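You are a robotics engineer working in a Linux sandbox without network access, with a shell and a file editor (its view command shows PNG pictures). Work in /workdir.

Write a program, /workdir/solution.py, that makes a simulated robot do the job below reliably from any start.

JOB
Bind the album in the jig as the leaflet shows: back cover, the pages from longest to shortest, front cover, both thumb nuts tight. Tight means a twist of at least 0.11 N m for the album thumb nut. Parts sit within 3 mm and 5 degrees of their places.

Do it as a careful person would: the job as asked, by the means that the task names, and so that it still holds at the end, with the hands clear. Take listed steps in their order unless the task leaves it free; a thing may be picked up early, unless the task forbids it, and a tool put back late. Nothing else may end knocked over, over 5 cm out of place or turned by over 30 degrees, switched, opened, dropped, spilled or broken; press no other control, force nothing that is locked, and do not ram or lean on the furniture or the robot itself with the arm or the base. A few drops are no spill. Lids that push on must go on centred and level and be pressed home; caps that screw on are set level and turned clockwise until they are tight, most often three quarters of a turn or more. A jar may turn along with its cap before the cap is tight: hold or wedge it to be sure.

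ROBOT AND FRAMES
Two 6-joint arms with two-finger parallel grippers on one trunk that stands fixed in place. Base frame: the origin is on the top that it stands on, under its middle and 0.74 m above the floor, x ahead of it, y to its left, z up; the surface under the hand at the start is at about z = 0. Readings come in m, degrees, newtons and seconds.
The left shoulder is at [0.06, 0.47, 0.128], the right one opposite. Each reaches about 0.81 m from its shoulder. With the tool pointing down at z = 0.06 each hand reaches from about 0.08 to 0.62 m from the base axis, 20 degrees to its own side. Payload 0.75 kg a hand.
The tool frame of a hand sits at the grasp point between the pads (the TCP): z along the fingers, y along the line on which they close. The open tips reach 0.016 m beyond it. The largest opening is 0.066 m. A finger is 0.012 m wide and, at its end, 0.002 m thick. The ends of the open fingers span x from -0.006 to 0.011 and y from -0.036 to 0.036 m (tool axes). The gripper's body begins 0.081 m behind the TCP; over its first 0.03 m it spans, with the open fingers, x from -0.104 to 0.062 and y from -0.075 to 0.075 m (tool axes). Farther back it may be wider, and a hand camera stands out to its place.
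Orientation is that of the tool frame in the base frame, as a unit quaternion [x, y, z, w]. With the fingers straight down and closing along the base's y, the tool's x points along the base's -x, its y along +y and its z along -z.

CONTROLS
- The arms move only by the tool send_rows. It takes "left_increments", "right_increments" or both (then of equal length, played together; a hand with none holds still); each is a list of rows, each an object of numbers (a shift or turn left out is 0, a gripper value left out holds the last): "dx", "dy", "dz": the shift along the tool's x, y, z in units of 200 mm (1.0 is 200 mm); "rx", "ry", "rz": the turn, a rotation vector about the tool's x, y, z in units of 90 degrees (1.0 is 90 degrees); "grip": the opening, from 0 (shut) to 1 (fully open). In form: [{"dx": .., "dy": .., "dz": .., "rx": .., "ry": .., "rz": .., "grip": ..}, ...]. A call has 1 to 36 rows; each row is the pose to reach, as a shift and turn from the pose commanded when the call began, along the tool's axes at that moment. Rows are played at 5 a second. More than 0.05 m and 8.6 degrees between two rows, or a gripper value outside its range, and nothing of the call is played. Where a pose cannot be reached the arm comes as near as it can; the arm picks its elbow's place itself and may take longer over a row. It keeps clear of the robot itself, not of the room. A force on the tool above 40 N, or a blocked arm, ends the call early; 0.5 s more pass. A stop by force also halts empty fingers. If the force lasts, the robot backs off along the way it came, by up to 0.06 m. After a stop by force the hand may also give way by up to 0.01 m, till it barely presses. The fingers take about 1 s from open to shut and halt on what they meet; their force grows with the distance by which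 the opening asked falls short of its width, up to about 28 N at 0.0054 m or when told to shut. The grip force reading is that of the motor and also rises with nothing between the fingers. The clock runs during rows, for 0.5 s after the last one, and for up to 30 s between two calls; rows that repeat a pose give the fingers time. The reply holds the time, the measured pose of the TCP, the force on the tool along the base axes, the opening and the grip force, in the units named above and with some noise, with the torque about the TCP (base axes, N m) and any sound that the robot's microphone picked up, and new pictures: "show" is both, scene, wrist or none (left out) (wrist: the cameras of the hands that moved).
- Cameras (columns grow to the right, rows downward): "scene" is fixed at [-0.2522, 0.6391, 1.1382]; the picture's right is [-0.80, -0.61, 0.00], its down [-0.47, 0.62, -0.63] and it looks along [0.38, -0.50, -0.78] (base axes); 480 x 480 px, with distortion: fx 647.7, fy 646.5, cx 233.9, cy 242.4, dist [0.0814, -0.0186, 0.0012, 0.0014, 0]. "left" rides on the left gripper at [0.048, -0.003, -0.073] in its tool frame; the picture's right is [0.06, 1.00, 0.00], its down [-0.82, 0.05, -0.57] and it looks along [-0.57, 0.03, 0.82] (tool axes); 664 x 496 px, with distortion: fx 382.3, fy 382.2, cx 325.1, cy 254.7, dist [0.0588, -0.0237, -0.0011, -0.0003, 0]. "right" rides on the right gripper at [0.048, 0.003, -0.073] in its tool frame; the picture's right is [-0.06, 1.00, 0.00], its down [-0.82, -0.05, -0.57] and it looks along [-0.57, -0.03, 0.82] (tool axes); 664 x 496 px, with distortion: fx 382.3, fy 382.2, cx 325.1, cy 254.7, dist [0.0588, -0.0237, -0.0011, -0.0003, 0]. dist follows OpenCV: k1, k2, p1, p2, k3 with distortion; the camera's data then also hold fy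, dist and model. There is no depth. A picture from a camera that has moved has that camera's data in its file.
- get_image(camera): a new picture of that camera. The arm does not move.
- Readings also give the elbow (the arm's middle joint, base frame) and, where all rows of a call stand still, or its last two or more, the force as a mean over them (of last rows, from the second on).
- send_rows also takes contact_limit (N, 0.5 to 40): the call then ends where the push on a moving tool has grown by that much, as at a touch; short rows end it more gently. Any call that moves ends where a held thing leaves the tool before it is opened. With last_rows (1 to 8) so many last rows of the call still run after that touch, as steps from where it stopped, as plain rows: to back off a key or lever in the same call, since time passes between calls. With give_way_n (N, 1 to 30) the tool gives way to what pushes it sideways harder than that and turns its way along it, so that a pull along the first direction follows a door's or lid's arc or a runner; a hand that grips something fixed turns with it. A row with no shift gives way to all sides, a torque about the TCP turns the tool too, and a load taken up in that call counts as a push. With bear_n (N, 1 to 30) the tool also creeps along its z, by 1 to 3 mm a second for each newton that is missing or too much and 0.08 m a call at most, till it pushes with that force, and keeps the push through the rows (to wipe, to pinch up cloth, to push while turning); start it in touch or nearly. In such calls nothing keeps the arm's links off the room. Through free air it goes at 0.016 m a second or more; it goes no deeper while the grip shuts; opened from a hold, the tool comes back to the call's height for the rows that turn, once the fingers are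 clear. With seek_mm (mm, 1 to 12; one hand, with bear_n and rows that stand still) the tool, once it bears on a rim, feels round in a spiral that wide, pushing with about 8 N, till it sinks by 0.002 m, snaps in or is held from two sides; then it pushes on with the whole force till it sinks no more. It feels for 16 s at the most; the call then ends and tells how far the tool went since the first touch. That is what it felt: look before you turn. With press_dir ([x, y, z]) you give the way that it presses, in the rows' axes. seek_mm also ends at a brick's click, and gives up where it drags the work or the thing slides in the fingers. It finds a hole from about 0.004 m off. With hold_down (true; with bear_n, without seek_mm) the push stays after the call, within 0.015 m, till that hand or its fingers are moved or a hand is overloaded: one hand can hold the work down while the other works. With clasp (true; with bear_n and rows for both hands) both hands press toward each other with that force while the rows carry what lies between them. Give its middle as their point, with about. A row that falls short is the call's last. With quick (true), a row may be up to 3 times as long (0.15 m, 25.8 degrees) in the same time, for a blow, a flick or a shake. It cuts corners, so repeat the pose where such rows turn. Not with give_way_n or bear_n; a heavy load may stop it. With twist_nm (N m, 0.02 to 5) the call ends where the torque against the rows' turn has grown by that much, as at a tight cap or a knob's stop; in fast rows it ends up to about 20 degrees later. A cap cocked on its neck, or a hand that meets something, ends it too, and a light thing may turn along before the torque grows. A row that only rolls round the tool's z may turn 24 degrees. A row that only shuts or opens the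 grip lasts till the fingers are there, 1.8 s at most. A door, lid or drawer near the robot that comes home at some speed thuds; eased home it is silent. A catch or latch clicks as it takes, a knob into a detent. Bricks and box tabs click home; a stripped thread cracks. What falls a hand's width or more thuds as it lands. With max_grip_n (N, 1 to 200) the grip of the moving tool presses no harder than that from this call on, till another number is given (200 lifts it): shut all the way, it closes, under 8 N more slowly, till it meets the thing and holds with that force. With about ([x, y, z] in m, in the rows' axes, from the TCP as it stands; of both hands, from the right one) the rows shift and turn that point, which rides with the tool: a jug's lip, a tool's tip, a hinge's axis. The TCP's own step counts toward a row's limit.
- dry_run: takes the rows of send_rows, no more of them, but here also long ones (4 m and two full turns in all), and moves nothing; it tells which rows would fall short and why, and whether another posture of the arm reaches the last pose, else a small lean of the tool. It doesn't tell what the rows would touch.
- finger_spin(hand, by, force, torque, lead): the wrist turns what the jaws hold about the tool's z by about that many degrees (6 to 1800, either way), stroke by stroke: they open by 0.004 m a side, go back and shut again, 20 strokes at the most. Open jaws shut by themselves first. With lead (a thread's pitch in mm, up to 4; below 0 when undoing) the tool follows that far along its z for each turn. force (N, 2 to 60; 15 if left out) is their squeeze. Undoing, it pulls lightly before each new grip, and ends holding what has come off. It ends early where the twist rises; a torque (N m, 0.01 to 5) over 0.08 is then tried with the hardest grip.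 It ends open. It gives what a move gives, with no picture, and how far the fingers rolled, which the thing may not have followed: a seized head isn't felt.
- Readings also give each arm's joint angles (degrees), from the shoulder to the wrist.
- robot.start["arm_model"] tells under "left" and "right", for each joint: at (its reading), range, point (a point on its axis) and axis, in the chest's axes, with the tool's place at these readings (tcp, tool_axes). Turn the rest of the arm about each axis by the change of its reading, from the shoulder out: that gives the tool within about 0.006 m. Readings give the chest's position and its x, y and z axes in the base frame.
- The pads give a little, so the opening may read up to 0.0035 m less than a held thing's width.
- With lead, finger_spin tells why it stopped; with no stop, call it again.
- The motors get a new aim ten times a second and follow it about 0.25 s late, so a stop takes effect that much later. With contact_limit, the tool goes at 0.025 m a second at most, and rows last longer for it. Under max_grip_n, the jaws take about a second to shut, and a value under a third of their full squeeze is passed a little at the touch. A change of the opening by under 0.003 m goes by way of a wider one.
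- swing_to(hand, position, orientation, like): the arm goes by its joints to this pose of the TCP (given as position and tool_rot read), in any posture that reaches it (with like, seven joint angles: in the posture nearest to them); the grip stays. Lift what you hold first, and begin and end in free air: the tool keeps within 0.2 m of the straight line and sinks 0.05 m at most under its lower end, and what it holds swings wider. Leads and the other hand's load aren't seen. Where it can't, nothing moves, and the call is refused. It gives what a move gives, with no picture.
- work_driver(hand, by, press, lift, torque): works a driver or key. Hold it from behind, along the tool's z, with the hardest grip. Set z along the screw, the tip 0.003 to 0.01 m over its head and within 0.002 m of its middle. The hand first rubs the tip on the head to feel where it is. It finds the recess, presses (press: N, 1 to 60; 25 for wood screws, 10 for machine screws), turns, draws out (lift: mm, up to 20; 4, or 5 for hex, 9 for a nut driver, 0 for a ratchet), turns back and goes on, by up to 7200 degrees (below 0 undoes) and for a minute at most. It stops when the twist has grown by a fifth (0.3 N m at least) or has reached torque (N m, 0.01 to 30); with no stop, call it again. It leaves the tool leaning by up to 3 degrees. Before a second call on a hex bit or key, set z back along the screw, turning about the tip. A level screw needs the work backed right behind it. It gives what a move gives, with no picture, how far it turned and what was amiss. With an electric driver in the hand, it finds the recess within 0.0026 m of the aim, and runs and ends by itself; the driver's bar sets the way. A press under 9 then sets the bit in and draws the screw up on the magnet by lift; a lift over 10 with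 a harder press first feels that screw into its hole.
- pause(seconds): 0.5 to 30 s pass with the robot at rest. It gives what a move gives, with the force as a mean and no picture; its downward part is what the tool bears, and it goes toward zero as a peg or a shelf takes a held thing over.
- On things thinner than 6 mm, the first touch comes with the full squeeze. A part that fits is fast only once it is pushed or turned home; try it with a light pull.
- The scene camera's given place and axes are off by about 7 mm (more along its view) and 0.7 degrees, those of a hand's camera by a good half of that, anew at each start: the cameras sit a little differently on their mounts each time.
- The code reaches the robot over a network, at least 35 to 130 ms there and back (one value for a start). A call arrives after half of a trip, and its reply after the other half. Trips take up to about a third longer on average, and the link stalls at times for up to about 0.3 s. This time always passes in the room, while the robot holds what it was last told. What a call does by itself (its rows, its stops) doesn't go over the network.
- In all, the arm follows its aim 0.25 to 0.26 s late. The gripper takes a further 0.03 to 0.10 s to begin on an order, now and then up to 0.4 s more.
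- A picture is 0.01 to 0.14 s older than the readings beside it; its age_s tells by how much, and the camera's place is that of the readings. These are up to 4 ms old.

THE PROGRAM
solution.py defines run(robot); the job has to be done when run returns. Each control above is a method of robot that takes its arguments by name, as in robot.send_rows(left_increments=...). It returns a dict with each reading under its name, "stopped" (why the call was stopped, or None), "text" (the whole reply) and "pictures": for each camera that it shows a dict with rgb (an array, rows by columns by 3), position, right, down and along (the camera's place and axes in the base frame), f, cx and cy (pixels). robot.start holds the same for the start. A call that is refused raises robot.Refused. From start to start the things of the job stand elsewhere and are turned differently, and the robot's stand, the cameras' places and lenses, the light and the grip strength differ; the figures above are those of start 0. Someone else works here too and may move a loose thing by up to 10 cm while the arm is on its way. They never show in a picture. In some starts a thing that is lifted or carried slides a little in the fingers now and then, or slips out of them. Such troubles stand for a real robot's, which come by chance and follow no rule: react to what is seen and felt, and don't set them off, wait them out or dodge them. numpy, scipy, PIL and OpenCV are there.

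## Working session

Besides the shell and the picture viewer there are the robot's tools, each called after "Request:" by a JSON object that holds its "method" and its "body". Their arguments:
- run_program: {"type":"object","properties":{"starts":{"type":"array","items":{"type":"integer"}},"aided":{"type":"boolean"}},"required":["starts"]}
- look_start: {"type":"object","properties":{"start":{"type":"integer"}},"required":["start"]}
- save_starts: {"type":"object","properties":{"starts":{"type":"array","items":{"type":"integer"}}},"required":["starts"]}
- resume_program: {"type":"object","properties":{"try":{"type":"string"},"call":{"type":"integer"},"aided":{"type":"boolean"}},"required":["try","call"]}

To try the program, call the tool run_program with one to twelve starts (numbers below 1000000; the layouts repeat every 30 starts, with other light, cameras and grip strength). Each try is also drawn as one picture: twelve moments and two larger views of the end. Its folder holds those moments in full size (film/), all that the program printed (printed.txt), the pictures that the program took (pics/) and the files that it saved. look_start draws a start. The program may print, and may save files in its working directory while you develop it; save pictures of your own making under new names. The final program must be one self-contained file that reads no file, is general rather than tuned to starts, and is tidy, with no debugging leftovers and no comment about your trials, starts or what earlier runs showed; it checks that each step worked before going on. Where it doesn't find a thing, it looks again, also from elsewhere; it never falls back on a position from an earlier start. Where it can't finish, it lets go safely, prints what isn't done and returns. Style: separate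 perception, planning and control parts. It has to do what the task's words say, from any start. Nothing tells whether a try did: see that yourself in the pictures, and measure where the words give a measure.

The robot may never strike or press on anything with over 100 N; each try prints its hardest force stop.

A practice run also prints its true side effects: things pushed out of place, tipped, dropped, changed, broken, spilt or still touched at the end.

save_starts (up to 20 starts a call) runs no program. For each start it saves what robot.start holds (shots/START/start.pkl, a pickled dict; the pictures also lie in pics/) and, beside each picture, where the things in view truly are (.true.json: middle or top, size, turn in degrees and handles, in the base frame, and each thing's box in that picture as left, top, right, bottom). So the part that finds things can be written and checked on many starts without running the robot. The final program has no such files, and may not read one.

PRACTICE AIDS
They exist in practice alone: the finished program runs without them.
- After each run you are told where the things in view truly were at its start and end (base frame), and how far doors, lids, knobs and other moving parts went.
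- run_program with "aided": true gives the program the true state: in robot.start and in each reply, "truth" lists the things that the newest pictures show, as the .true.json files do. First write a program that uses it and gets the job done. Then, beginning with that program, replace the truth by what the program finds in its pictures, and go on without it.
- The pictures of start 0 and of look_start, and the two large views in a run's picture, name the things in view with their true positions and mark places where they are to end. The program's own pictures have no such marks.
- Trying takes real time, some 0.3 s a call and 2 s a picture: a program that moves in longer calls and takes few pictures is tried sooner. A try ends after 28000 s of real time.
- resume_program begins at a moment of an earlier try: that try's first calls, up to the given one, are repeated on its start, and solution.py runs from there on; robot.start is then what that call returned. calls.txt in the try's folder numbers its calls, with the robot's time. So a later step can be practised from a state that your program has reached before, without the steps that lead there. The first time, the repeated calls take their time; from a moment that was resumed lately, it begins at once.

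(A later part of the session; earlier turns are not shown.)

```bash
cd /workdir && cat src/30_perception.py src/40_calibration.py
```

```text
# ======================================================================================
# Perception: materials by colour, things by their shape, poses by their outlines
# ======================================================================================

# The two ends of each material's range of tints (warmth, purpleness), after white balance.
TINTS = {"grey": ((-0.05, 0.0), (0.03, 0.0)), "cream": ((0.13, -0.04), (0.19, -0.04)),
         "brown": ((0.40, 0.025), (0.55, 0.025)), "wood": ((0.38, -0.05), (0.55, -0.075)),
         "purple": ((-0.08, 0.30), (-0.12, 0.44)), "blue": ((-0.45, 0.04), (-0.68, 0.0)),
         "green": ((-0.08, -0.35), (-0.18, -0.48)), "gold": ((0.60, -0.17), (1.25, -0.54)),
         "orange": ((0.92, -0.06), (1.30, -0.22)), "red": ((0.68, 0.36), (0.97, 0.56))}
UNSEEN = -1
NUMBERS = {None: UNSEEN, **{name: k for k, name in enumerate(TINTS)}}

# A finger's outline in the tool frame, y counted from its pad: back edge, tip, front edge.
FINGER = np.array([(14.45, 13.6, -10.35), (8.4, 0.8, 19.4), (8.1, 0, 17.05), (-0.9, -0.1, 16.8),
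                   (-17.9, 4.6, -30.35)]) * MM


def tint_of(rgb):
    r, g, b = np.moveaxis(np.log(rgb + 4.0), -1, 0)
    return np.stack([(r - b) / np.sqrt(2), (r + b - 2 * g) / np.sqrt(6)], -1)


def tint_table():
    """The nearest material for every tint, in steps of 0.01 from -2."""
    grid = np.stack(np.meshgrid(*[np.arange(400) * 0.01 - 2] * 2, indexing="ij"), -1) * (1, 2)
    gaps = []
    for a, b in np.array(list(TINTS.values())) * (1, 2):
        along = np.clip((grid - a) @ (b - a) / ((b - a) @ (b - a)), 0, 1)
        gaps.append(np.linalg.norm(grid - a - along[..., None] * (b - a), axis=-1))
    return np.argmin(gaps, 0).astype(np.int16)


TINT_TABLE = tint_table()


def finger_outline(gap, side):
    return (FINGER + (0, gap / 2, 0)) * (1, side, 1)


class View:
    """One picture of a hand's camera, without its distortion."""

    def __init__(self, picture):
        self.lens = np.array([[picture["f"], 0, picture["cx"]], [0, picture["fy"], picture["cy"]], [0, 0, 1]])
        self.rgb = cv2.undistort(picture["rgb"], self.lens, np.array(picture["dist"])).astype(np.float32)
        frame = np.pad(np.full(np.array(self.rgb.shape[:2]) - 8, 255, np.uint8), 4)
        self.border = cv2.undistort(frame, self.lens, np.array(picture["dist"])) < 255
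        self.labels = None

    def white(self):
        """The tint and the brightness of the bare table."""
        tint, light = tint_of(self.rgb), self.rgb.mean(-1)
        plain = (np.linalg.norm(tint, axis=-1) < 0.25) & (light > 50)
        plain &= light > np.median(light[plain])
        return np.r_[np.median(tint[plain], 0), np.median(light[plain])]

    def sort_materials(self, white, tool, gap):
        """Gives each pixel its material, but for the fingers; tool is their pose in the camera's frame."""
        smooth = cv2.GaussianBlur(self.rgb, (0, 0), 0.7)
        cell = np.clip((tint_of(smooth) - white[:2] + 2.005) * 100, 0, 399).astype(int)
        labels = TINT_TABLE[cell[..., 0], cell[..., 1]]
        grey, cream = NUMBERS["grey"], NUMBERS["cream"]
        light = smooth.mean(-1) / white[2]
        labels[(labels == cream) & (light < 0.35) | (smooth.max(-1) < 0.16 * white[2])] = grey
        labels[(labels == grey) & (light > 1.4)] = cream
        hidden = self.border.astype(np.uint8)
        for side in (-1, 1):
            p = self.project(apply(tool, finger_outline(gap, side)))
            far = [p[3] + 900 * unit(p[4] - p[3]), p[1] + 900 * unit(p[0] - p[1])]
            edge = np.vstack([p[1:4], far]).round().astype(np.int32)
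            cv2.fillPoly(hidden, [edge], 1)
            cv2.polylines(hidden, [edge], True, 1, 7)
        self.labels = np.where(hidden, UNSEEN, labels).astype(np.int16)

    def project(self, points):
        pixels = points @ self.lens.T
        return pixels[..., :2] / np.maximum(pixels[..., 2:], 1e-4)

    def rays(self, pixels):
        return np.concatenate([pixels, np.ones_like(pixels[..., :1])], -1) @ inv(self.lens).T

    def colours_at(self, pixels):
        return cv2.remap(self.rgb, pixels.astype(np.float32), None, cv2.INTER_LINEAR)

    def labels_at(self, pixels):
        column, row = np.moveaxis(np.clip(pixels.round(), 0, np.array(self.labels.shape[::-1]) - 1).astype(int), -1, 0)
        return self.labels[row, column]


def cast(placed, origins, directions):
    """Depth, material and number of the first thing that each ray meets; placed lists (thing, pose)."""
    depth = np.full(np.broadcast_shapes(np.shape(origins), np.shape(directions))[:-1], np.inf)
    material, owner = np.zeros(depth.shape, int), np.full(depth.shape, -1)
    for number, (thing, at) in enumerate(placed):
        start, way = apply(inv(at), origins), directions @ at[:3, :3]
        for solid in thing.solids + thing.under:
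            along = solid.hit(start, way)
            first = along < depth
            depth[first], material[first], owner[first] = along[first], NUMBERS[solid.material], number
    return depth, material, owner


def silhouette(view, solid, at):
    """Points along the edge of a solid as the camera sees it, and the way that the edge runs there."""
    p = apply(at, solid.points)
    near = 10 * MM
    front, behind = p[p[:, 2] > near], p[p[:, 2] <= near]
    if len(front) < 3:
        return np.zeros((0, 3)), np.zeros((0, 3))
    a, b = front[:, None], behind[None]
    p = np.vstack([front, (a + (b - a) * (near - a[..., 2:]) / (b[..., 2:] - a[..., 2:])).reshape(-1, 3)])
    hull = p[cv2.convexHull(view.project(p).astype(np.float32), returnPoints=False)[:, 0]]
    points, ways = [], []
    for a, b in zip(hull, np.roll(hull, -1, 0)):
        count = max(1, int(np.linalg.norm(b - a) / max(1.5 * MM, (a[2] + b[2]) / 150)))
        points += [a + (b - a) * (k + 0.5) / count for k in range(count)]
        ways += [unit(b - a)] * count
    return np.array(points), np.array(ways)


def edge_normals(view, points, ways):
    pixels = view.project(points)
    along = unit(view.project(points + 0.1 * MM * ways) - pixels)
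    return pixels, np.c_[along[:, 1], -along[:, 0]]


def outline(view, thing, at, others):
    """Where the thing should stand out from another material: points, pixels, normals, material and slack.

    A narrow side face may be as light as the top or as dark as the shade below it. There the edge is
    expected half way up the side, with more slack."""
    parts = [silhouette(view, solid, at) + (solid,) for solid in thing.solids if solid.material]
    points = np.vstack([p for p, _, _ in parts])
    material, top = np.vstack([np.tile((NUMBERS[solid.material], solid.points[:, 2].max()), (len(p), 1))
                               for p, _, solid in parts]).T
    pixels, normals = edge_normals(view, points, np.vstack([w for _, w, _ in parts]))
    sides = pixels + np.array([-0.3, -2.5, 0.3, 2.5])[:, None, None] * normals
    depth, seen, owner = cast([(thing, at)] + others, np.zeros(3), view.rays(sides))
    keep = ((owner[:2] == 0) & (seen[:2] == material) & (seen[2:] != material) & (seen[2:] != UNSEEN)).all(0)
    keep &= (abs(depth[0] - points[:, 2]) < 4 * MM) & (view.labels_at(sides) != UNSEEN).all(0)
    points = apply(inv(at), points)
    side = ((pixels - view.project(apply(at, np.c_[points[:, :2], top]))) * normals).sum(1)
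    side[(side < 0) | (side > 6)] = 0
    points[:, 2] += np.where(side > 0, top - points[:, 2], 0) / 2
    pixels = view.project(apply(at, points))
    return points[keep], pixels[keep], normals[keep], material[keep], np.hypot(1, side[keep])


def profiles(pixels, normals, reach):
    """Three lines of pixels across each edge, in half-pixel steps."""
    across = np.arange(-reach, reach + 0.1, 0.5)
    lines = pixels[:, None] + normals[:, None] * across[:, None]
    return across, [lines + k * normals[:, None, ::-1] * (1, -1) for k in (-1, 0, 1)]


def slopes_of(view, lines):
    colours = sum(view.colours_at(line) for line in lines) / len(lines)
    return np.gradient(colours, axis=1)


def peak_near(across, strength, middle, half_width):
    window = np.clip(middle[:, None] + np.arange(-half_width, half_width + 1), 0, len(across) - 1)
    weight = np.take_along_axis(np.maximum(strength, 0), window, 1) ** 3 + 1e-9
    return (weight * across[window]).sum(1) / weight.sum(1)


def find_edges(view, pixels, normals, material, reach):
    """How far out along each normal the material ends, and whether it clearly does."""
    across, lines = profiles(pixels, normals, reach + 3)
    labels = np.array([view.labels_at(line) for line in lines])
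    own = (labels == material[:, None]).mean(0)
    foreign = ((labels != material[:, None]) & (labels != UNSEEN)).mean(0)
    inside, outside = [np.cumsum(np.c_[np.zeros(len(pixels)), share], 1) for share in (own, foreign)]
    k = np.arange(6, len(across) - 6)
    clear = (inside[:, k - 1] - inside[:, k - 6] + outside[:, k + 7] - outside[:, k + 2]) / 5 - 1
    best = np.argmax(clear - 0.1 * abs(across[k]) / reach, 1)
    strength = np.linalg.norm(slopes_of(view, lines), axis=-1)
    window = k[best][:, None] + np.arange(-4, 5)
    steepest = k[best] - 4 + np.take_along_axis(strength, window, 1).argmax(1)
    return peak_near(across, strength, steepest, 3), clear.max(1) > 0.5


def find_rims(view, thing, at, others, reach):
    """The rims of a thing's holes, where its top face turns dark: points, pixels found, normals and slack."""
    local = np.vstack([circle(*hole, 16) for hole in thing.holes])
    ways = np.tile(np.roll(circle(0, 0, 0, 1, 16), -4, 0), (len(thing.holes), 1)) @ at[:3, :3].T
    points = apply(at, local)
    pixels, normals = edge_normals(view, points, ways)
    across, lines = profiles(pixels, normals, reach + 1.5)
    darkening = -slopes_of(view, lines).sum(-1)
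    steepest = 3 + darkening[:, 3:-3].argmax(1)
    keep = (darkening.max(1) > 8) & (view.labels_at(lines[1]) != UNSEEN).all(1)
    keep &= cast(others, np.zeros(3), view.rays(pixels))[0] > points[:, 2] - 1 * MM
    found = pixels + normals * peak_near(across, darkening, steepest, 3)[:, None]
    return local[keep], found[keep], normals[keep], np.full(keep.sum(), 1.3)


def pose_slopes(view, at, points, normals):
    """How each point moves along its normal when the thing takes a small step in its own frame."""
    seen = apply(at, points)
    pixels = view.project(seen)
    pull = (np.c_[normals, -(normals * pixels).sum(1)] @ view.lens / seen[:, 2:]) @ at[:3, :3]
    return pixels, np.c_[pull, np.cross(points, pull)]


class Fit:
    """A thing's pose in the camera's frame, drawn from an expected pose onto its outline in the picture."""

    EDGE_ERROR, INDEPENDENT_EDGES = 0.35, 20

    def __init__(self, view, thing, expected, doubt, others=(), reaches=(12, 6, 3, 2)):
        self.at, self.share, self.count, self.in_view = expected, 0.0, 0, 0
        for reach in reaches:
            points, pixels, normals, material, slack = outline(view, thing, self.at, list(others))
            self.in_view = self.in_view or len(points)
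            if len(points) < 12:
                self.share, self.count = 0.0, 0
                return
            offsets, clear = find_edges(view, pixels, normals, material, reach + 1)
            edges = [a[clear] for a in (points, pixels + normals * offsets[:, None], normals, slack)]
            if reach <= 3 and thing.holes:
                rims = find_rims(view, thing, self.at, list(others), reach)
                edges = [np.concatenate(pair) for pair in zip(edges, rims)]
            errors = self.draw(view, expected, doubt, *edges, max(0.6, reach / 4))
            self.count = int((abs(errors[:clear.sum()]) < 1.5).sum())
            self.share = self.count / len(points)

    def draw(self, view, expected, doubt, points, found, normals, slack, scale):
        weight = 1 / ((self.EDGE_ERROR * slack) ** 2 * max(1, len(points) / self.INDEPENDENT_EDGES))
        for loosen in (4, 3, 2, 1.5, 1, 1):
            pixels, slopes = pose_slopes(view, self.at, points, normals)
            errors = ((found - pixels) * normals).sum(1)
            weighted = slopes.T * weight / (1 + (errors / (scale * loosen * slack)) ** 2) ** 2
            self.information, self.pull = weighted @ slopes, weighted @ errors
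            self.linearised = self.at
            back = unstep(inv(self.at) @ expected) / doubt ** 2
            self.at = self.at @ step(np.linalg.solve(self.information + np.diag(doubt ** -2), self.pull + back))
        self.doubt = np.sqrt(np.diag(inv(self.information + np.diag(doubt ** -2))))
        return errors / slack


def fit_fingers(shots, mount):
    """The camera's place on the hand, from the fingers' dark outlines in (view, gap) pairs."""
    stretches = ((1, 0, 0.05, 0.7), (3, 2, 0.15, 0.85), (4, 3, 0.3, 0.97))
    tool = inv(mount)
    for reach in (30, 20, 8, 4, 3):
        edges = []
        for view, gap in shots:
            for side in (-1, 1):
                p = finger_outline(gap, side)
                points = np.array([p[a] + (p[b] - p[a]) * f for a, b, *span in stretches
                                   for f in np.linspace(*span, 14)])
                ways = np.repeat([unit(p[b] - p[a]) * side for a, b, *_ in stretches], 14, 0)
                pixels, normals = edge_normals(view, apply(tool, points), ways @ tool[:3, :3].T)
                across, lines = profiles(pixels, normals, reach + 2)
                light = sum(view.colours_at(line) for line in lines).max(-1) / len(lines)
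                rise = np.where(light[:, :-4] < 85, light[:, 4:] - light[:, :-4], 0)
                found = pixels + normals * peak_near(across[2:-2], rise, rise.argmax(1), 2)[:, None]
                keep = (rise.max(1) > 25) & ((found > 15) & (found < np.array(view.rgb.shape[1::-1]) - 15)).all(1)
                edges.append((view, points[keep], found[keep], normals[keep]))

        def errors(offset):
            return np.concatenate([((view.project(apply(shift(*offset) @ inv(mount), points)) - found) * normals).sum(1)
                                   for view, points, found, normals in edges] + [offset / (4 * MM)])

        offset = least_squares(errors, (tool - inv(mount))[:3, 3], loss="cauchy", f_scale=max(0.5, reach / 6),
                               x_scale=MM).x
        tool = shift(*offset) @ inv(mount)
    return inv(tool)


WORK_AREA, MAP_CELL = np.array([(-0.02, -0.66), (0.54, 0.66)]), 2.5 * MM


def map_points(height):
    x, y = np.meshgrid(*[np.arange(low, high, MAP_CELL) for low, high in WORK_AREA.T], indexing="ij")
    return np.stack([x, y, np.full(x.shape, height)], -1)


def search(view, camera, thing, floor, count=2):
    """The level poses at which the thing's shape, seen from above, best matches the picture's materials."""
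    radius = np.linalg.norm(thing.corners()[:, :2], axis=1).max() + 8 * MM
    cells = int(radius / MAP_CELL)
    span = np.arange(-cells, cells + 1) * MAP_CELL
    above = np.stack(list(np.meshgrid(span, span, indexing="ij")) + [np.ones((len(span),) * 2)], -1)
    depth, shape, _ = cast([(thing, np.eye(4))], above, np.array([0, 0, -1.0]))
    seen = apply(inv(camera), map_points(floor + 1 - np.median(depth[shape > 0])))
    labels = np.where(seen[..., 2] > 20 * MM, view.labels_at(view.project(seen)), UNSEEN)
    materials = np.unique(shape[shape > 0])
    rows, columns = np.nonzero(cv2.blur(np.isin(labels, materials).astype(np.float32), (4, 4)) > 0.7)
    if len(rows) == 0:
        return []
    top, left = max(0, rows.min() - cells), max(0, columns.min() - cells)
    labels = labels[top:rows.max() + cells + 1, left:columns.max() + cells + 1]
    border = (cv2.dilate((shape > 0).astype(np.uint8), np.ones((5, 5))) > 0) & (shape == 0)
    layers = [(labels == m, 1.5 * (shape == m) - 1.5 * border) for m in materials]
    layers.append((labels != UNSEEN, -0.5 * (shape > 0)))
    headings = [0] if thing.is_round else np.arange(0, 360 if thing.under else 180, 6)
    scores = []
    for heading in headings:
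        spin = cv2.getRotationMatrix2D((cells, cells), heading, 1)
        scores.append(sum(cv2.filter2D(image.astype(np.float32), -1,
                                       cv2.warpAffine(kernel.astype(np.float32), spin, kernel.shape),
                                       borderType=cv2.BORDER_CONSTANT) for image, kernel in layers))
    scores, found = np.array(scores) / (shape > 0).sum(), []
    for _ in range(count):
        k, row, column = np.unravel_index(scores.argmax(), scores.shape)
        if scores[k, row, column] > 0.3:
            x, y = WORK_AREA[0] + MAP_CELL * np.array([top + row, left + column])
            found.append((scores[k, row, column], level(x, y, floor, headings[k] * DEG)))
        scores[:, max(0, row - 8):row + 9, max(0, column - 8):column + 9] = 0
    return found


def marks_shown(view, sheet, at):
    """How plainly a sheet's holes or posts appear where this pose puts them, from 0 to 1."""
    if sheet.holes:
        points = [circle(x, y, z / 2, radius / 3, 8) for x, y, z, radius in sheet.holes]
        labels = view.labels_at(view.project(apply(at, np.vstack(points))))
        return np.mean((labels != UNSEEN) & (labels != NUMBERS[sheet.solids[0].material]))
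    points = [np.linspace((x, y, THREAD_START), (x, y, POST_TOP - 2 * MM), 8) for x, y in sheet.posts]
    return np.mean(view.labels_at(view.project(apply(at, np.vstack(points)))) == NUMBERS["gold"])


# ======================================================================================
# Perception: the arms' errors and the things' places, fitted together to all that was seen
# ======================================================================================

class ArmModel:
    """Where an arm's fingers and camera truly are for given joint readings."""

    # Joint offsets, sag of shoulder and elbow, shift of the base, step from the flange to the fingers.
    DOUBT = np.r_[np.array([3, 3, 3, 5, 5, 5, 0.5, 0.5]) * DEG, [2 * MM] * 3, spread(1.5, 1.5, 0.5, 0.5)]

    def __init__(self, kinematics, mount):
        self.kinematics, self.mount = kinematics, mount
        self.errors = np.zeros(len(self.DOUBT))

    def offsets(self, q, errors):
        angles = q * self.kinematics.sense
        upper, fore = np.sin(angles[..., 1]), np.sin(angles[..., 1] + angles[..., 2])
        sag = np.zeros(q.shape)
        sag[..., 1], sag[..., 2] = errors[6] * (upper + fore), errors[7] * fore
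        return errors[:6] + sag

    def tool(self, q, change=0.0):
        errors = self.errors + change
        return shift(*errors[8:11]) @ self.kinematics.forward(q + self.offsets(q, errors)) @ step(errors[11:])

    def camera(self, q, change=0.0):
        return self.tool(q, change) @ self.mount

    def readings_for(self, tool):
        true = self.kinematics.inverse(shift(*-self.errors[8:11]) @ tool @ inv(step(self.errors[11:])))
        return true - self.offsets(true - self.errors[:6], self.errors)


class Landmark:
    """The pose of a thing while it rests. If it lies flat, floor is at what height, within a doubt."""

    def __init__(self, at, floor=None, doubt=0.1 * MM):
        self.pose, self.floor, self.doubt = at, floor, doubt


class Sighting:
    """What one fit tells about a landmark's pose in a camera's frame."""

    def __init__(self, model, q, landmark, fit):
        self.model, self.q, self.landmark, self.at = model, q, landmark, fit.linearised
        blur = 0.2 + 1.2 * np.linalg.norm(self.at[:3, 3])
        soften = inv(np.eye(6) + fit.information * spread(blur, blur, 0.15, 0.15) ** 2)
        values, vectors = np.linalg.eigh(soften @ fit.information)
        root = np.sqrt(np.maximum(values, 1e-6))
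        self.root, self.bias = root[:, None] * vectors.T, vectors.T @ soften @ fit.pull / root
        self.misfit = 0.0


def calibrate(sightings, rounds=3):
    """Refines the arms' errors and the landmarks' poses by robust Gauss-Newton steps."""
    models = list({id(s.model): s.model for s in sightings}.values())
    landmarks = list({id(s.landmark): s.landmark for s in sightings}.values())
    size = len(ArmModel.DOUBT)
    first = size * len(models)
    for _ in range(rounds):
        normal = np.diag(np.r_[np.zeros(first), np.tile(spread(50, 50, 10, 10) ** -2, len(landmarks))])
        pull = np.zeros(len(normal))
        for m, model in enumerate(models):
            own = np.arange(m * size, (m + 1) * size)
            normal[own, own] += ArmModel.DOUBT ** -2
            pull[own] -= model.errors / ArmModel.DOUBT ** 2
            group = [s for s in sightings if s.model is model]
            q, seen, poses = [np.array(a) for a in zip(*[(s.q, s.at, s.landmark.pose) for s in group])]
            gaps = np.stack([unstep(inv(model.camera(q, change[:size]) @ seen) @ poses @ step(change[size:]))
                             for change in 1e-7 * np.eye(size + 7, size + 6, -1)], -1)
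            for s, gap in zip(group, gaps):
                error = s.root @ gap[:, 0] - s.bias
                s.misfit = np.linalg.norm(error)
                slopes = s.root @ (gap[:, 1:] - gap[:, :1]) / 1e-7
                columns = np.r_[own, first + 6 * landmarks.index(s.landmark) + np.arange(6)]
                weight = 1 / np.hypot(1, s.misfit / 3)
                normal[np.ix_(columns, columns)] += weight * slopes.T @ slopes
                pull[columns] -= weight * slopes.T @ error
        for k, landmark in enumerate(landmarks):
            if landmark.floor is not None:
                columns = first + 6 * k + np.arange(6)
                up, height = landmark.pose[2, :3], landmark.pose[2, 3]
                slopes = np.array([[*up, 0, 0, 0], [0, 0, 0, up[2], 0, -up[0]], [0, 0, 0, 0, up[2], -up[1]]])
                weighted = slopes.T / np.array([landmark.doubt, 0.05 * DEG, 0.05 * DEG]) ** 2
                normal[np.ix_(columns, columns)] += weighted @ slopes
                pull[columns] -= weighted @ (height - landmark.floor, up[1], -up[0])
        change = np.linalg.solve(normal, pull)
        for m, model in enumerate(models):
            model.errors = model.errors + change[m * size:(m + 1) * size]
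        for k, landmark in enumerate(landmarks):
            landmark.pose = landmark.pose @ step(change[first + 6 * k:first + 6 * k + 6])
```

```bash
cd /workdir && cat src/45_scene.py src/50_planning.py
```

```text
class Shot:
    """A picture, with the arm and the joint readings at which it was taken."""

    def __init__(self, model, q, view):
        self.model, self.q, self.view = model, q, view

    def camera(self):
        return self.model.camera(self.q)


class Scene:
    """What is known of the things. The album is known by its top: first the jig, then the sheet put in last."""

    def __init__(self):
        self.sheets = [make_sheet(number, *sheet) for number, sheet in enumerate(SHEETS)]
        self.nuts = [make_nut("first thumb nut"), make_nut("second thumb nut")]
        self.album = make_jig()
        self.things = [self.album] + self.sheets + self.nuts
        self.sightings = []
        self.held, self.held_at = None, None

    def placed(self, thing):
        """The other things that rest somewhere, with their poses."""
        return [(other, other.pose) for other in self.things if other is not thing and other.landmark]

    def around(self, shot, thing):
        """The other things and their poses in the camera's frame."""
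        to_camera = inv(shot.camera())
        placed = [(other, to_camera @ at) for other, at in self.placed(thing)]
        if self.held and self.held is not thing:
            placed.append((self.held, inv(shot.model.mount) @ self.held_at))
        return placed

    def candidates(self, shot, thing, floor, doubt):
        """The fits that a search of the picture leads to, as (score, fit), the best first."""
        camera, found = shot.camera(), []
        others = self.around(shot, thing)
        two_ways = thing in self.sheets and not thing.under
        for score, rough in search(shot.view, camera, thing, floor, 4 if thing.is_round else 2):
            fits = [Fit(shot.view, thing, inv(camera) @ rough @ turn("z", flip), doubt, others, (20, 12, 6, 3, 2))
                    for flip in ((0, np.pi) if two_ways else (0,))]
            fit, marks = fits[0], 1
            if two_ways:
                shown = [marks_shown(shot.view, thing, fit.at) * fit.share for fit in fits]
                fit, marks = fits[int(np.argmax(shown))], abs(shown[0] - shown[1])
            if score > 0.45 and marks > 0.2 and fit.share > 0.75 and fit.count > (20 if thing.is_round else 60):
                found.append((score + fit.share, fit))
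        return sorted(found, key=lambda pair: -pair[0])

    def first_sight(self, shots):
        """Finds the jig and the sheets while the arms' errors are still unknown, and so calibrates the arms."""
        landmarks = []
        for thing in [self.album] + self.sheets:
            floor = 0.0 if thing is self.album else RAIL_TOP
            found = [(score, shot, fit) for shot in shots
                     for score, fit in self.candidates(shot, thing, floor, spread(10, 20, 6, 6))[:1]]
            if not found:
                continue
            _, shot, fit = max(found, key=lambda entry: entry[0])
            landmark = Landmark(shot.camera() @ fit.at, floor)
            landmarks.append((thing, landmark))
            for _, shot, fit in found:
                if thing is self.album and (inv(landmark.pose) @ shot.camera() @ fit.at)[0, 0] < 0:
                    fit = Fit(shot.view, thing, fit.at @ turn("z", np.pi), spread(10, 20, 6, 6), reaches=(3, 2))
                gap = inv(landmark.pose) @ shot.camera() @ fit.at
                if np.linalg.norm(gap[:2, 3]) < 90 * MM and gap[0, 0] > np.cos(25 * DEG):
                    self.sightings.append(Sighting(shot.model, shot.q, landmark, fit))
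        if self.sightings:
            calibrate(self.sightings, 12)
            self.sightings = [s for s in self.sightings if s.misfit < 10]
            calibrate(self.sightings)
        for thing, landmark in landmarks:
            if any(s.landmark is landmark for s in self.sightings):
                thing.landmark = landmark

    def found_at(self, shot, thing, fit):
        """Gives the thing a new place, with a floor if it lies flat at the height of one."""
        at = shot.camera() @ fit.at
        floor = min((0.0, BOARD_TOP, RAIL_TOP), key=lambda height: abs(height - at[2, 3]))
        if thing is self.album:
            thing.landmark = Landmark(at, thing.seat)
        elif thing.is_round:
            thing.landmark = Landmark(at, at[2, 3], 10 * MM)
        else:
            thing.landmark = Landmark(at, floor if abs(floor - at[2, 3]) < 2 * MM and lean_of(at) < 2 * DEG else None)
        self.sightings.append(Sighting(shot.model, shot.q, thing.landmark, fit))

    def find(self, shot, thing):
        """Searches the picture for a thing whose place is not known."""
        if thing is self.album:
            tries = [(thing.seat, spread(6, 2, 1, 6))]
        elif thing.is_round:
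            tries = [(BOARD_TOP, spread(6, 3, 1, 1)), (thing.seat, spread(6, 5, 1, 1))]
        else:
            tries = [(10 * MM, spread(8, 10, 6, 6)), (45 * MM, spread(8, 10, 8, 6))]
        for floor, doubt in tries:
            for _, fit in self.candidates(shot, thing, floor, doubt):
                taken = thing.is_round and any(
                    np.linalg.norm(np.cross(unit(fit.at[:3, 3]), at[:3, 3])) < 1.5 * NUT_RADIUS
                    for other, at in self.around(shot, thing) if other.is_round)
                if -5 * MM < (shot.camera() @ fit.at)[2, 3] < 75 * MM and not taken:
                    self.found_at(shot, thing, fit)
                    calibrate(self.sightings, 2)
                    return True
        return False

    def notice(self, shot, afresh=None):
        """Checks every thing that should be in the picture, and returns those that were seen.

        The place of the thing given as afresh is taken from this picture alone."""
        camera, seen, gone = shot.camera(), [], []
        for thing, at in self.placed(None):
            doubt = spread(4, 2, 1, 3) if thing.landmark.floor is not None else spread(4, 4, 3, 3)
            fit = Fit(shot.view, thing, inv(camera) @ at, doubt, self.around(shot, thing))
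            if fit.share > 0.65 and fit.count >= (18 if thing.is_round else 25):
                if thing is afresh:
                    self.found_at(shot, thing, fit)
                else:
                    self.sightings.append(Sighting(shot.model, shot.q, thing.landmark, fit))
                seen.append((thing, fit, self.sightings[-1]))
            elif fit.share < 0.4 and fit.in_view > (25 if thing.is_round else 60):
                gone.append(thing)
        if seen:
            calibrate(self.sightings)
        moved = [entry for entry in seen if entry[2].misfit > 8]
        for thing, fit, sighting in moved:
            self.sightings.remove(sighting)
            self.found_at(shot, thing, fit)
        if moved:
            calibrate(self.sightings)
        for thing in gone:
            thing.lose()
        seen = [entry[0] for entry in seen] + [thing for thing in gone if self.find(shot, thing)]
        if self.album in seen and len(self.album.posts):
            self.measure_posts(shot)
        return seen

    def measure_posts(self, shot):
        """Corrects where the posts stand within the play of the top sheet's holes."""
        album, post = self.album, make_post()
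        top = inv(shot.camera()) @ album.pose
        others = self.around(shot, album) + [(Thing(album.name, album.solids[:1]), top)]
        posts = album.posts.copy()
        for k, (x, y) in enumerate(posts):
            fit = Fit(shot.view, post, top @ shift(x, y, BED_TOP - album.seat), spread(0.8, 0.1, 0.1, 0.1), others,
                      (6, 3, 2))
            if fit.share > 0.7 and fit.count >= 11:
                posts[k] = (inv(top) @ fit.at)[:2, 3]
        self.set_posts(posts, 1.3 * MM)

    def set_posts(self, posts, play):
        middles = binding_points(self.album)
        off = posts - middles
        self.album.posts = middles + unit(off) * np.minimum(np.linalg.norm(off, axis=1, keepdims=True), play)

    def post_tips(self):
        album = self.album
        return apply(album.pose, [(x, y, BED_TOP + POST_TOP - album.seat) for x, y in album.posts])

    def check_held(self, shot):
        """Measures how the held thing lies in the fingers; False if it is not seen there."""
        thing = self.held
        expected, others = inv(shot.model.mount) @ self.held_at, self.around(shot, thing)
        for doubt, reaches in ((spread(3, 2, 2, 2), (12, 6, 3, 2)), (spread(8, 5, 8, 5), (45, 30, 20, 12, 6, 3, 2))):
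            fit = Fit(shot.view, thing, expected, doubt, others, reaches)
            if fit.share > 0.7 and fit.count >= (12 if thing.is_round else 30):
                self.held_at = shot.model.mount @ fit.at
                return True
        return False

    def check_at(self, shot, thing, at):
        """Looks for a thing that was let go at this pose."""
        fit = Fit(shot.view, thing, inv(shot.camera()) @ at, spread(3, 3, 2, 2), self.around(shot, thing),
                  (20, 12, 6, 3, 2))
        if fit.share > 0.75 and fit.count > (20 if thing.is_round else 60):
            self.found_at(shot, thing, fit)
        return thing.landmark is not None

    def put_on_top(self, sheet, place):
        """Makes a sheet that is seen to be seated the album's top; place is where it was meant to lie."""
        old, at = self.album, level(*sheet.pose[:2, 3], sheet.seat, heading_of(sheet.pose))
        sheet.under = [solid.moved(shift(z=-sheet.seat) @ inv(flat(place)) @ flat(old.pose) @ shift(z=old.seat))
                       for solid in old.solids + old.under]
        sheet.landmark.floor = sheet.seat
        self.things.remove(old)
        self.album = sheet
        self.set_posts(apply(inv(at) @ place, np.c_[binding_points(sheet), [0, 0]])[:, :2], 0.5 * MM * bool(sheet.holes))
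        calibrate(self.sightings, 2)


# ======================================================================================
# Planning: where each part goes, and which hand takes it how
# ======================================================================================

SHEET_DEPTH, NUT_DEPTH = 12.5 * MM, 19.5 * MM   # from the TCP down to the underside of the held part
FINGERTIP = 16.8 * MM
CARRY_HEIGHT = 80 * MM                          # of the lowest point of the hand and its load
VIEW_HEIGHT = 115 * MM


def strain(model, *tools):
    """How near the poses come to the limits of an arm; infinite where one is out of its reach."""
    kinematics, total = model.kinematics, 0.0
    for tool in tools:
        q = model.readings_for(tool)
        room = np.minimum(q - kinematics.limits[0], kinematics.limits[1] - q).min()
        bend = q[2] * kinematics.sense[2] - kinematics.crook
        if room < 5 * DEG or bend < 16 * DEG:
            return np.inf
        total += max(0, 1 - room / (25 * DEG)) ** 2 + 4 * max(0, 1 - bend / (50 * DEG)) ** 2
    return total


class Grip:
    """An arm and the pose of its fingers in the part's frame; lean tips the part while it is put down."""

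    def __init__(self, side, tool, cost, lean=0.0):
        self.side, self.tool, self.cost, self.lean = side, tool, cost, lean


def resting(thing, model):
    """A thing's pose as an arm is to take it: level if it nearly is, and facing away from the shoulder if round."""
    if thing.is_round:
        return facing_out(model, thing.pose[:3, 3])
    return flat(thing.pose, thing.pose[2, 3]) if lean_of(thing.pose) < 3 * DEG else thing.pose


def facing_out(model, point):
    x, y, _ = point - model.kinematics.shoulder
    return level(*point, np.arctan2(y, x))


def sheet_place(scene, sheet, heading):
    """Where a sheet belongs: the back cover in the jig about this way round, the others with holes round the posts."""
    if sheet is scene.sheets[0]:
        jig = flat(scene.album.pose, sheet.seat)
        return jig @ turn("z", 0 if np.cos(heading_of(jig) - heading) > 0 else np.pi)
    first, second = scene.post_tips()[:, :2]
    x, y = second - first
    return level(*(first + second) / 2, sheet.seat, np.arctan2(y, x)) @ shift(*-binding_points(sheet).mean(0))


def tipped(place, lean):
    """The place, tipped about the line of the holes."""
    return place @ shift(y=HOLES_FROM_MIDDLE) @ turn("x", lean) @ shift(y=-HOLES_FROM_MIDDLE)


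def plan_sheet(models, sheet, place):
    """The easiest grip with which one arm can take a sheet across its width and lower it at the place."""
    between_holes = binding_points(sheet)[:, 0].mean()
    grips = []
    for lean in (0, 5, -5, 10, -10, 15, -15):
        low = tipped(place, lean * DEG)
        high = raised(low, CARRY_HEIGHT + 5 * MM - place[2, 3])
        for side, model in models.items():
            start = resting(sheet, model)
            for flip in (0, np.pi):
                for along in np.arange(-18, 19, 9) * MM:
                    for pitch in np.arange(-20, 26, 5) * DEG:
                        tool = hand_pose(along, 0, 0, flip, pitch) @ shift(z=-SHEET_DEPTH)
                        cost = strain(model, high @ tool, low @ tool, start @ tool, raised(start, 70 * MM) @ tool)
                        cost += (pitch / (15 * DEG)) ** 2 + ((along - between_holes / 3) / (25 * MM)) ** 2
                        grips.append(Grip(side, tool, cost + (lean / 6) ** 2, lean * DEG))
        best = min(grips, key=lambda grip: grip.cost)
        if best.cost < 4:
            break
    return best


def plan_nut(models, nut, target, pitches=(0,)):
    """The easiest grip with which one arm can take a nut and set it down upright at a point."""
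    grips = []
    for side, model in models.items():
        start, end = resting(nut, model), facing_out(model, target)
        for pitch in np.array(pitches) * DEG:
            tool = shift(z=NUT_DEPTH - FINGERTIP) @ hand_pose(0, 0, 0, 0, pitch) @ shift(z=-FINGERTIP)
            cost = strain(model, start @ tool, raised(start, 70 * MM) @ tool, end @ tool,
                          raised(end, CARRY_HEIGHT - target[2]) @ tool)
            grips.append(Grip(side, tool, cost + (pitch / (15 * DEG)) ** 2))
    return min(grips, key=lambda grip: grip.cost)


def plan_album(models, scene):
    """The album's heading: flush end to the left as in the leaflet, if the arms can work well that way."""
    def cost(heading):
        first = flat(scene.album.pose) @ turn("z", heading - heading_of(scene.album.pose))
        total = 3 * np.sin(heading)
        for sheet in scene.sheets[:2] + scene.sheets[-2:-1]:
            if sheet.landmark:
                along = (binding_points(scene.sheets[0]) - binding_points(sheet))[0, 0]
                total += plan_sheet(models, sheet, first @ shift(along, 0, sheet.seat)).cost / 3
        return total

    return min((heading_of(scene.album.pose) + flip for flip in (0, np.pi)), key=cost)


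def view_from(model, tool, points, slopes):
    """The nearest pose in reach, level with a tool pose, that shows a point in one of these directions.

    A direction is given by its slopes against the fingers: ahead of the camera, and aside."""
    camera = (tool @ model.mount)[:3, 3]
    poses = []
    for point in points:
        for ahead, aside in slopes:
            ray = tool[:3, :3] @ (-ahead, aside, 1)
            poses.append(shift(*(point - camera - ray * (point - camera)[2] / ray[2])) @ tool)
    for share in (1, 0.7, 0.4):
        for other in sorted(poses, key=lambda other: distance(other, tool)):
            other = tool + share * (other - tool)
            if np.isfinite(strain(model, other)):
                return other
    return tool


def survey_poses(side):
    """Views over an arm's half of the table, with the wrist in many postures."""
    s = 1 if side == "left" else -1
    return [hand_pose(x, s * y, z, s * heading * DEG, pitch * DEG) for x, y, z, heading, pitch in (
        (0.19, 0.36, 0.23, 0, -12), (0.18, 0.17, 0.23, 0, -12), (0.28, 0.10, 0.19, -90, -5),
        (0.27, 0.16, 0.16, 60, -10), (0.30, 0.33, 0.15, -30, -15))]


def search_poses(models, near):
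    """Pairs of an arm and a pose to look from: round the point where a thing was last, then over the whole table."""
    pairs = []
    for side in sorted(models, key=lambda side: np.linalg.norm(models[side].kinematics.shoulder - near)):
        model = models[side]
        for swing, back, height in ((0, 0.06, 0.17), (-50, 0.05, 0.14), (50, 0.05, 0.14)):
            ground = flat(facing_out(model, near)) @ turn("z", swing * DEG)
            pairs.append((side, ground @ hand_pose(-back, 0, height, 0)))
    pairs += [(side, tool) for side in dict(pairs) for tool in survey_poses(side)]
    return [(side, tool) for side, tool in pairs if np.isfinite(strain(models[side], tool))]


def parking_pose(side):
    return hand_pose(0.28, 0.47 if side == "left" else -0.47, 0.2, 0)
```

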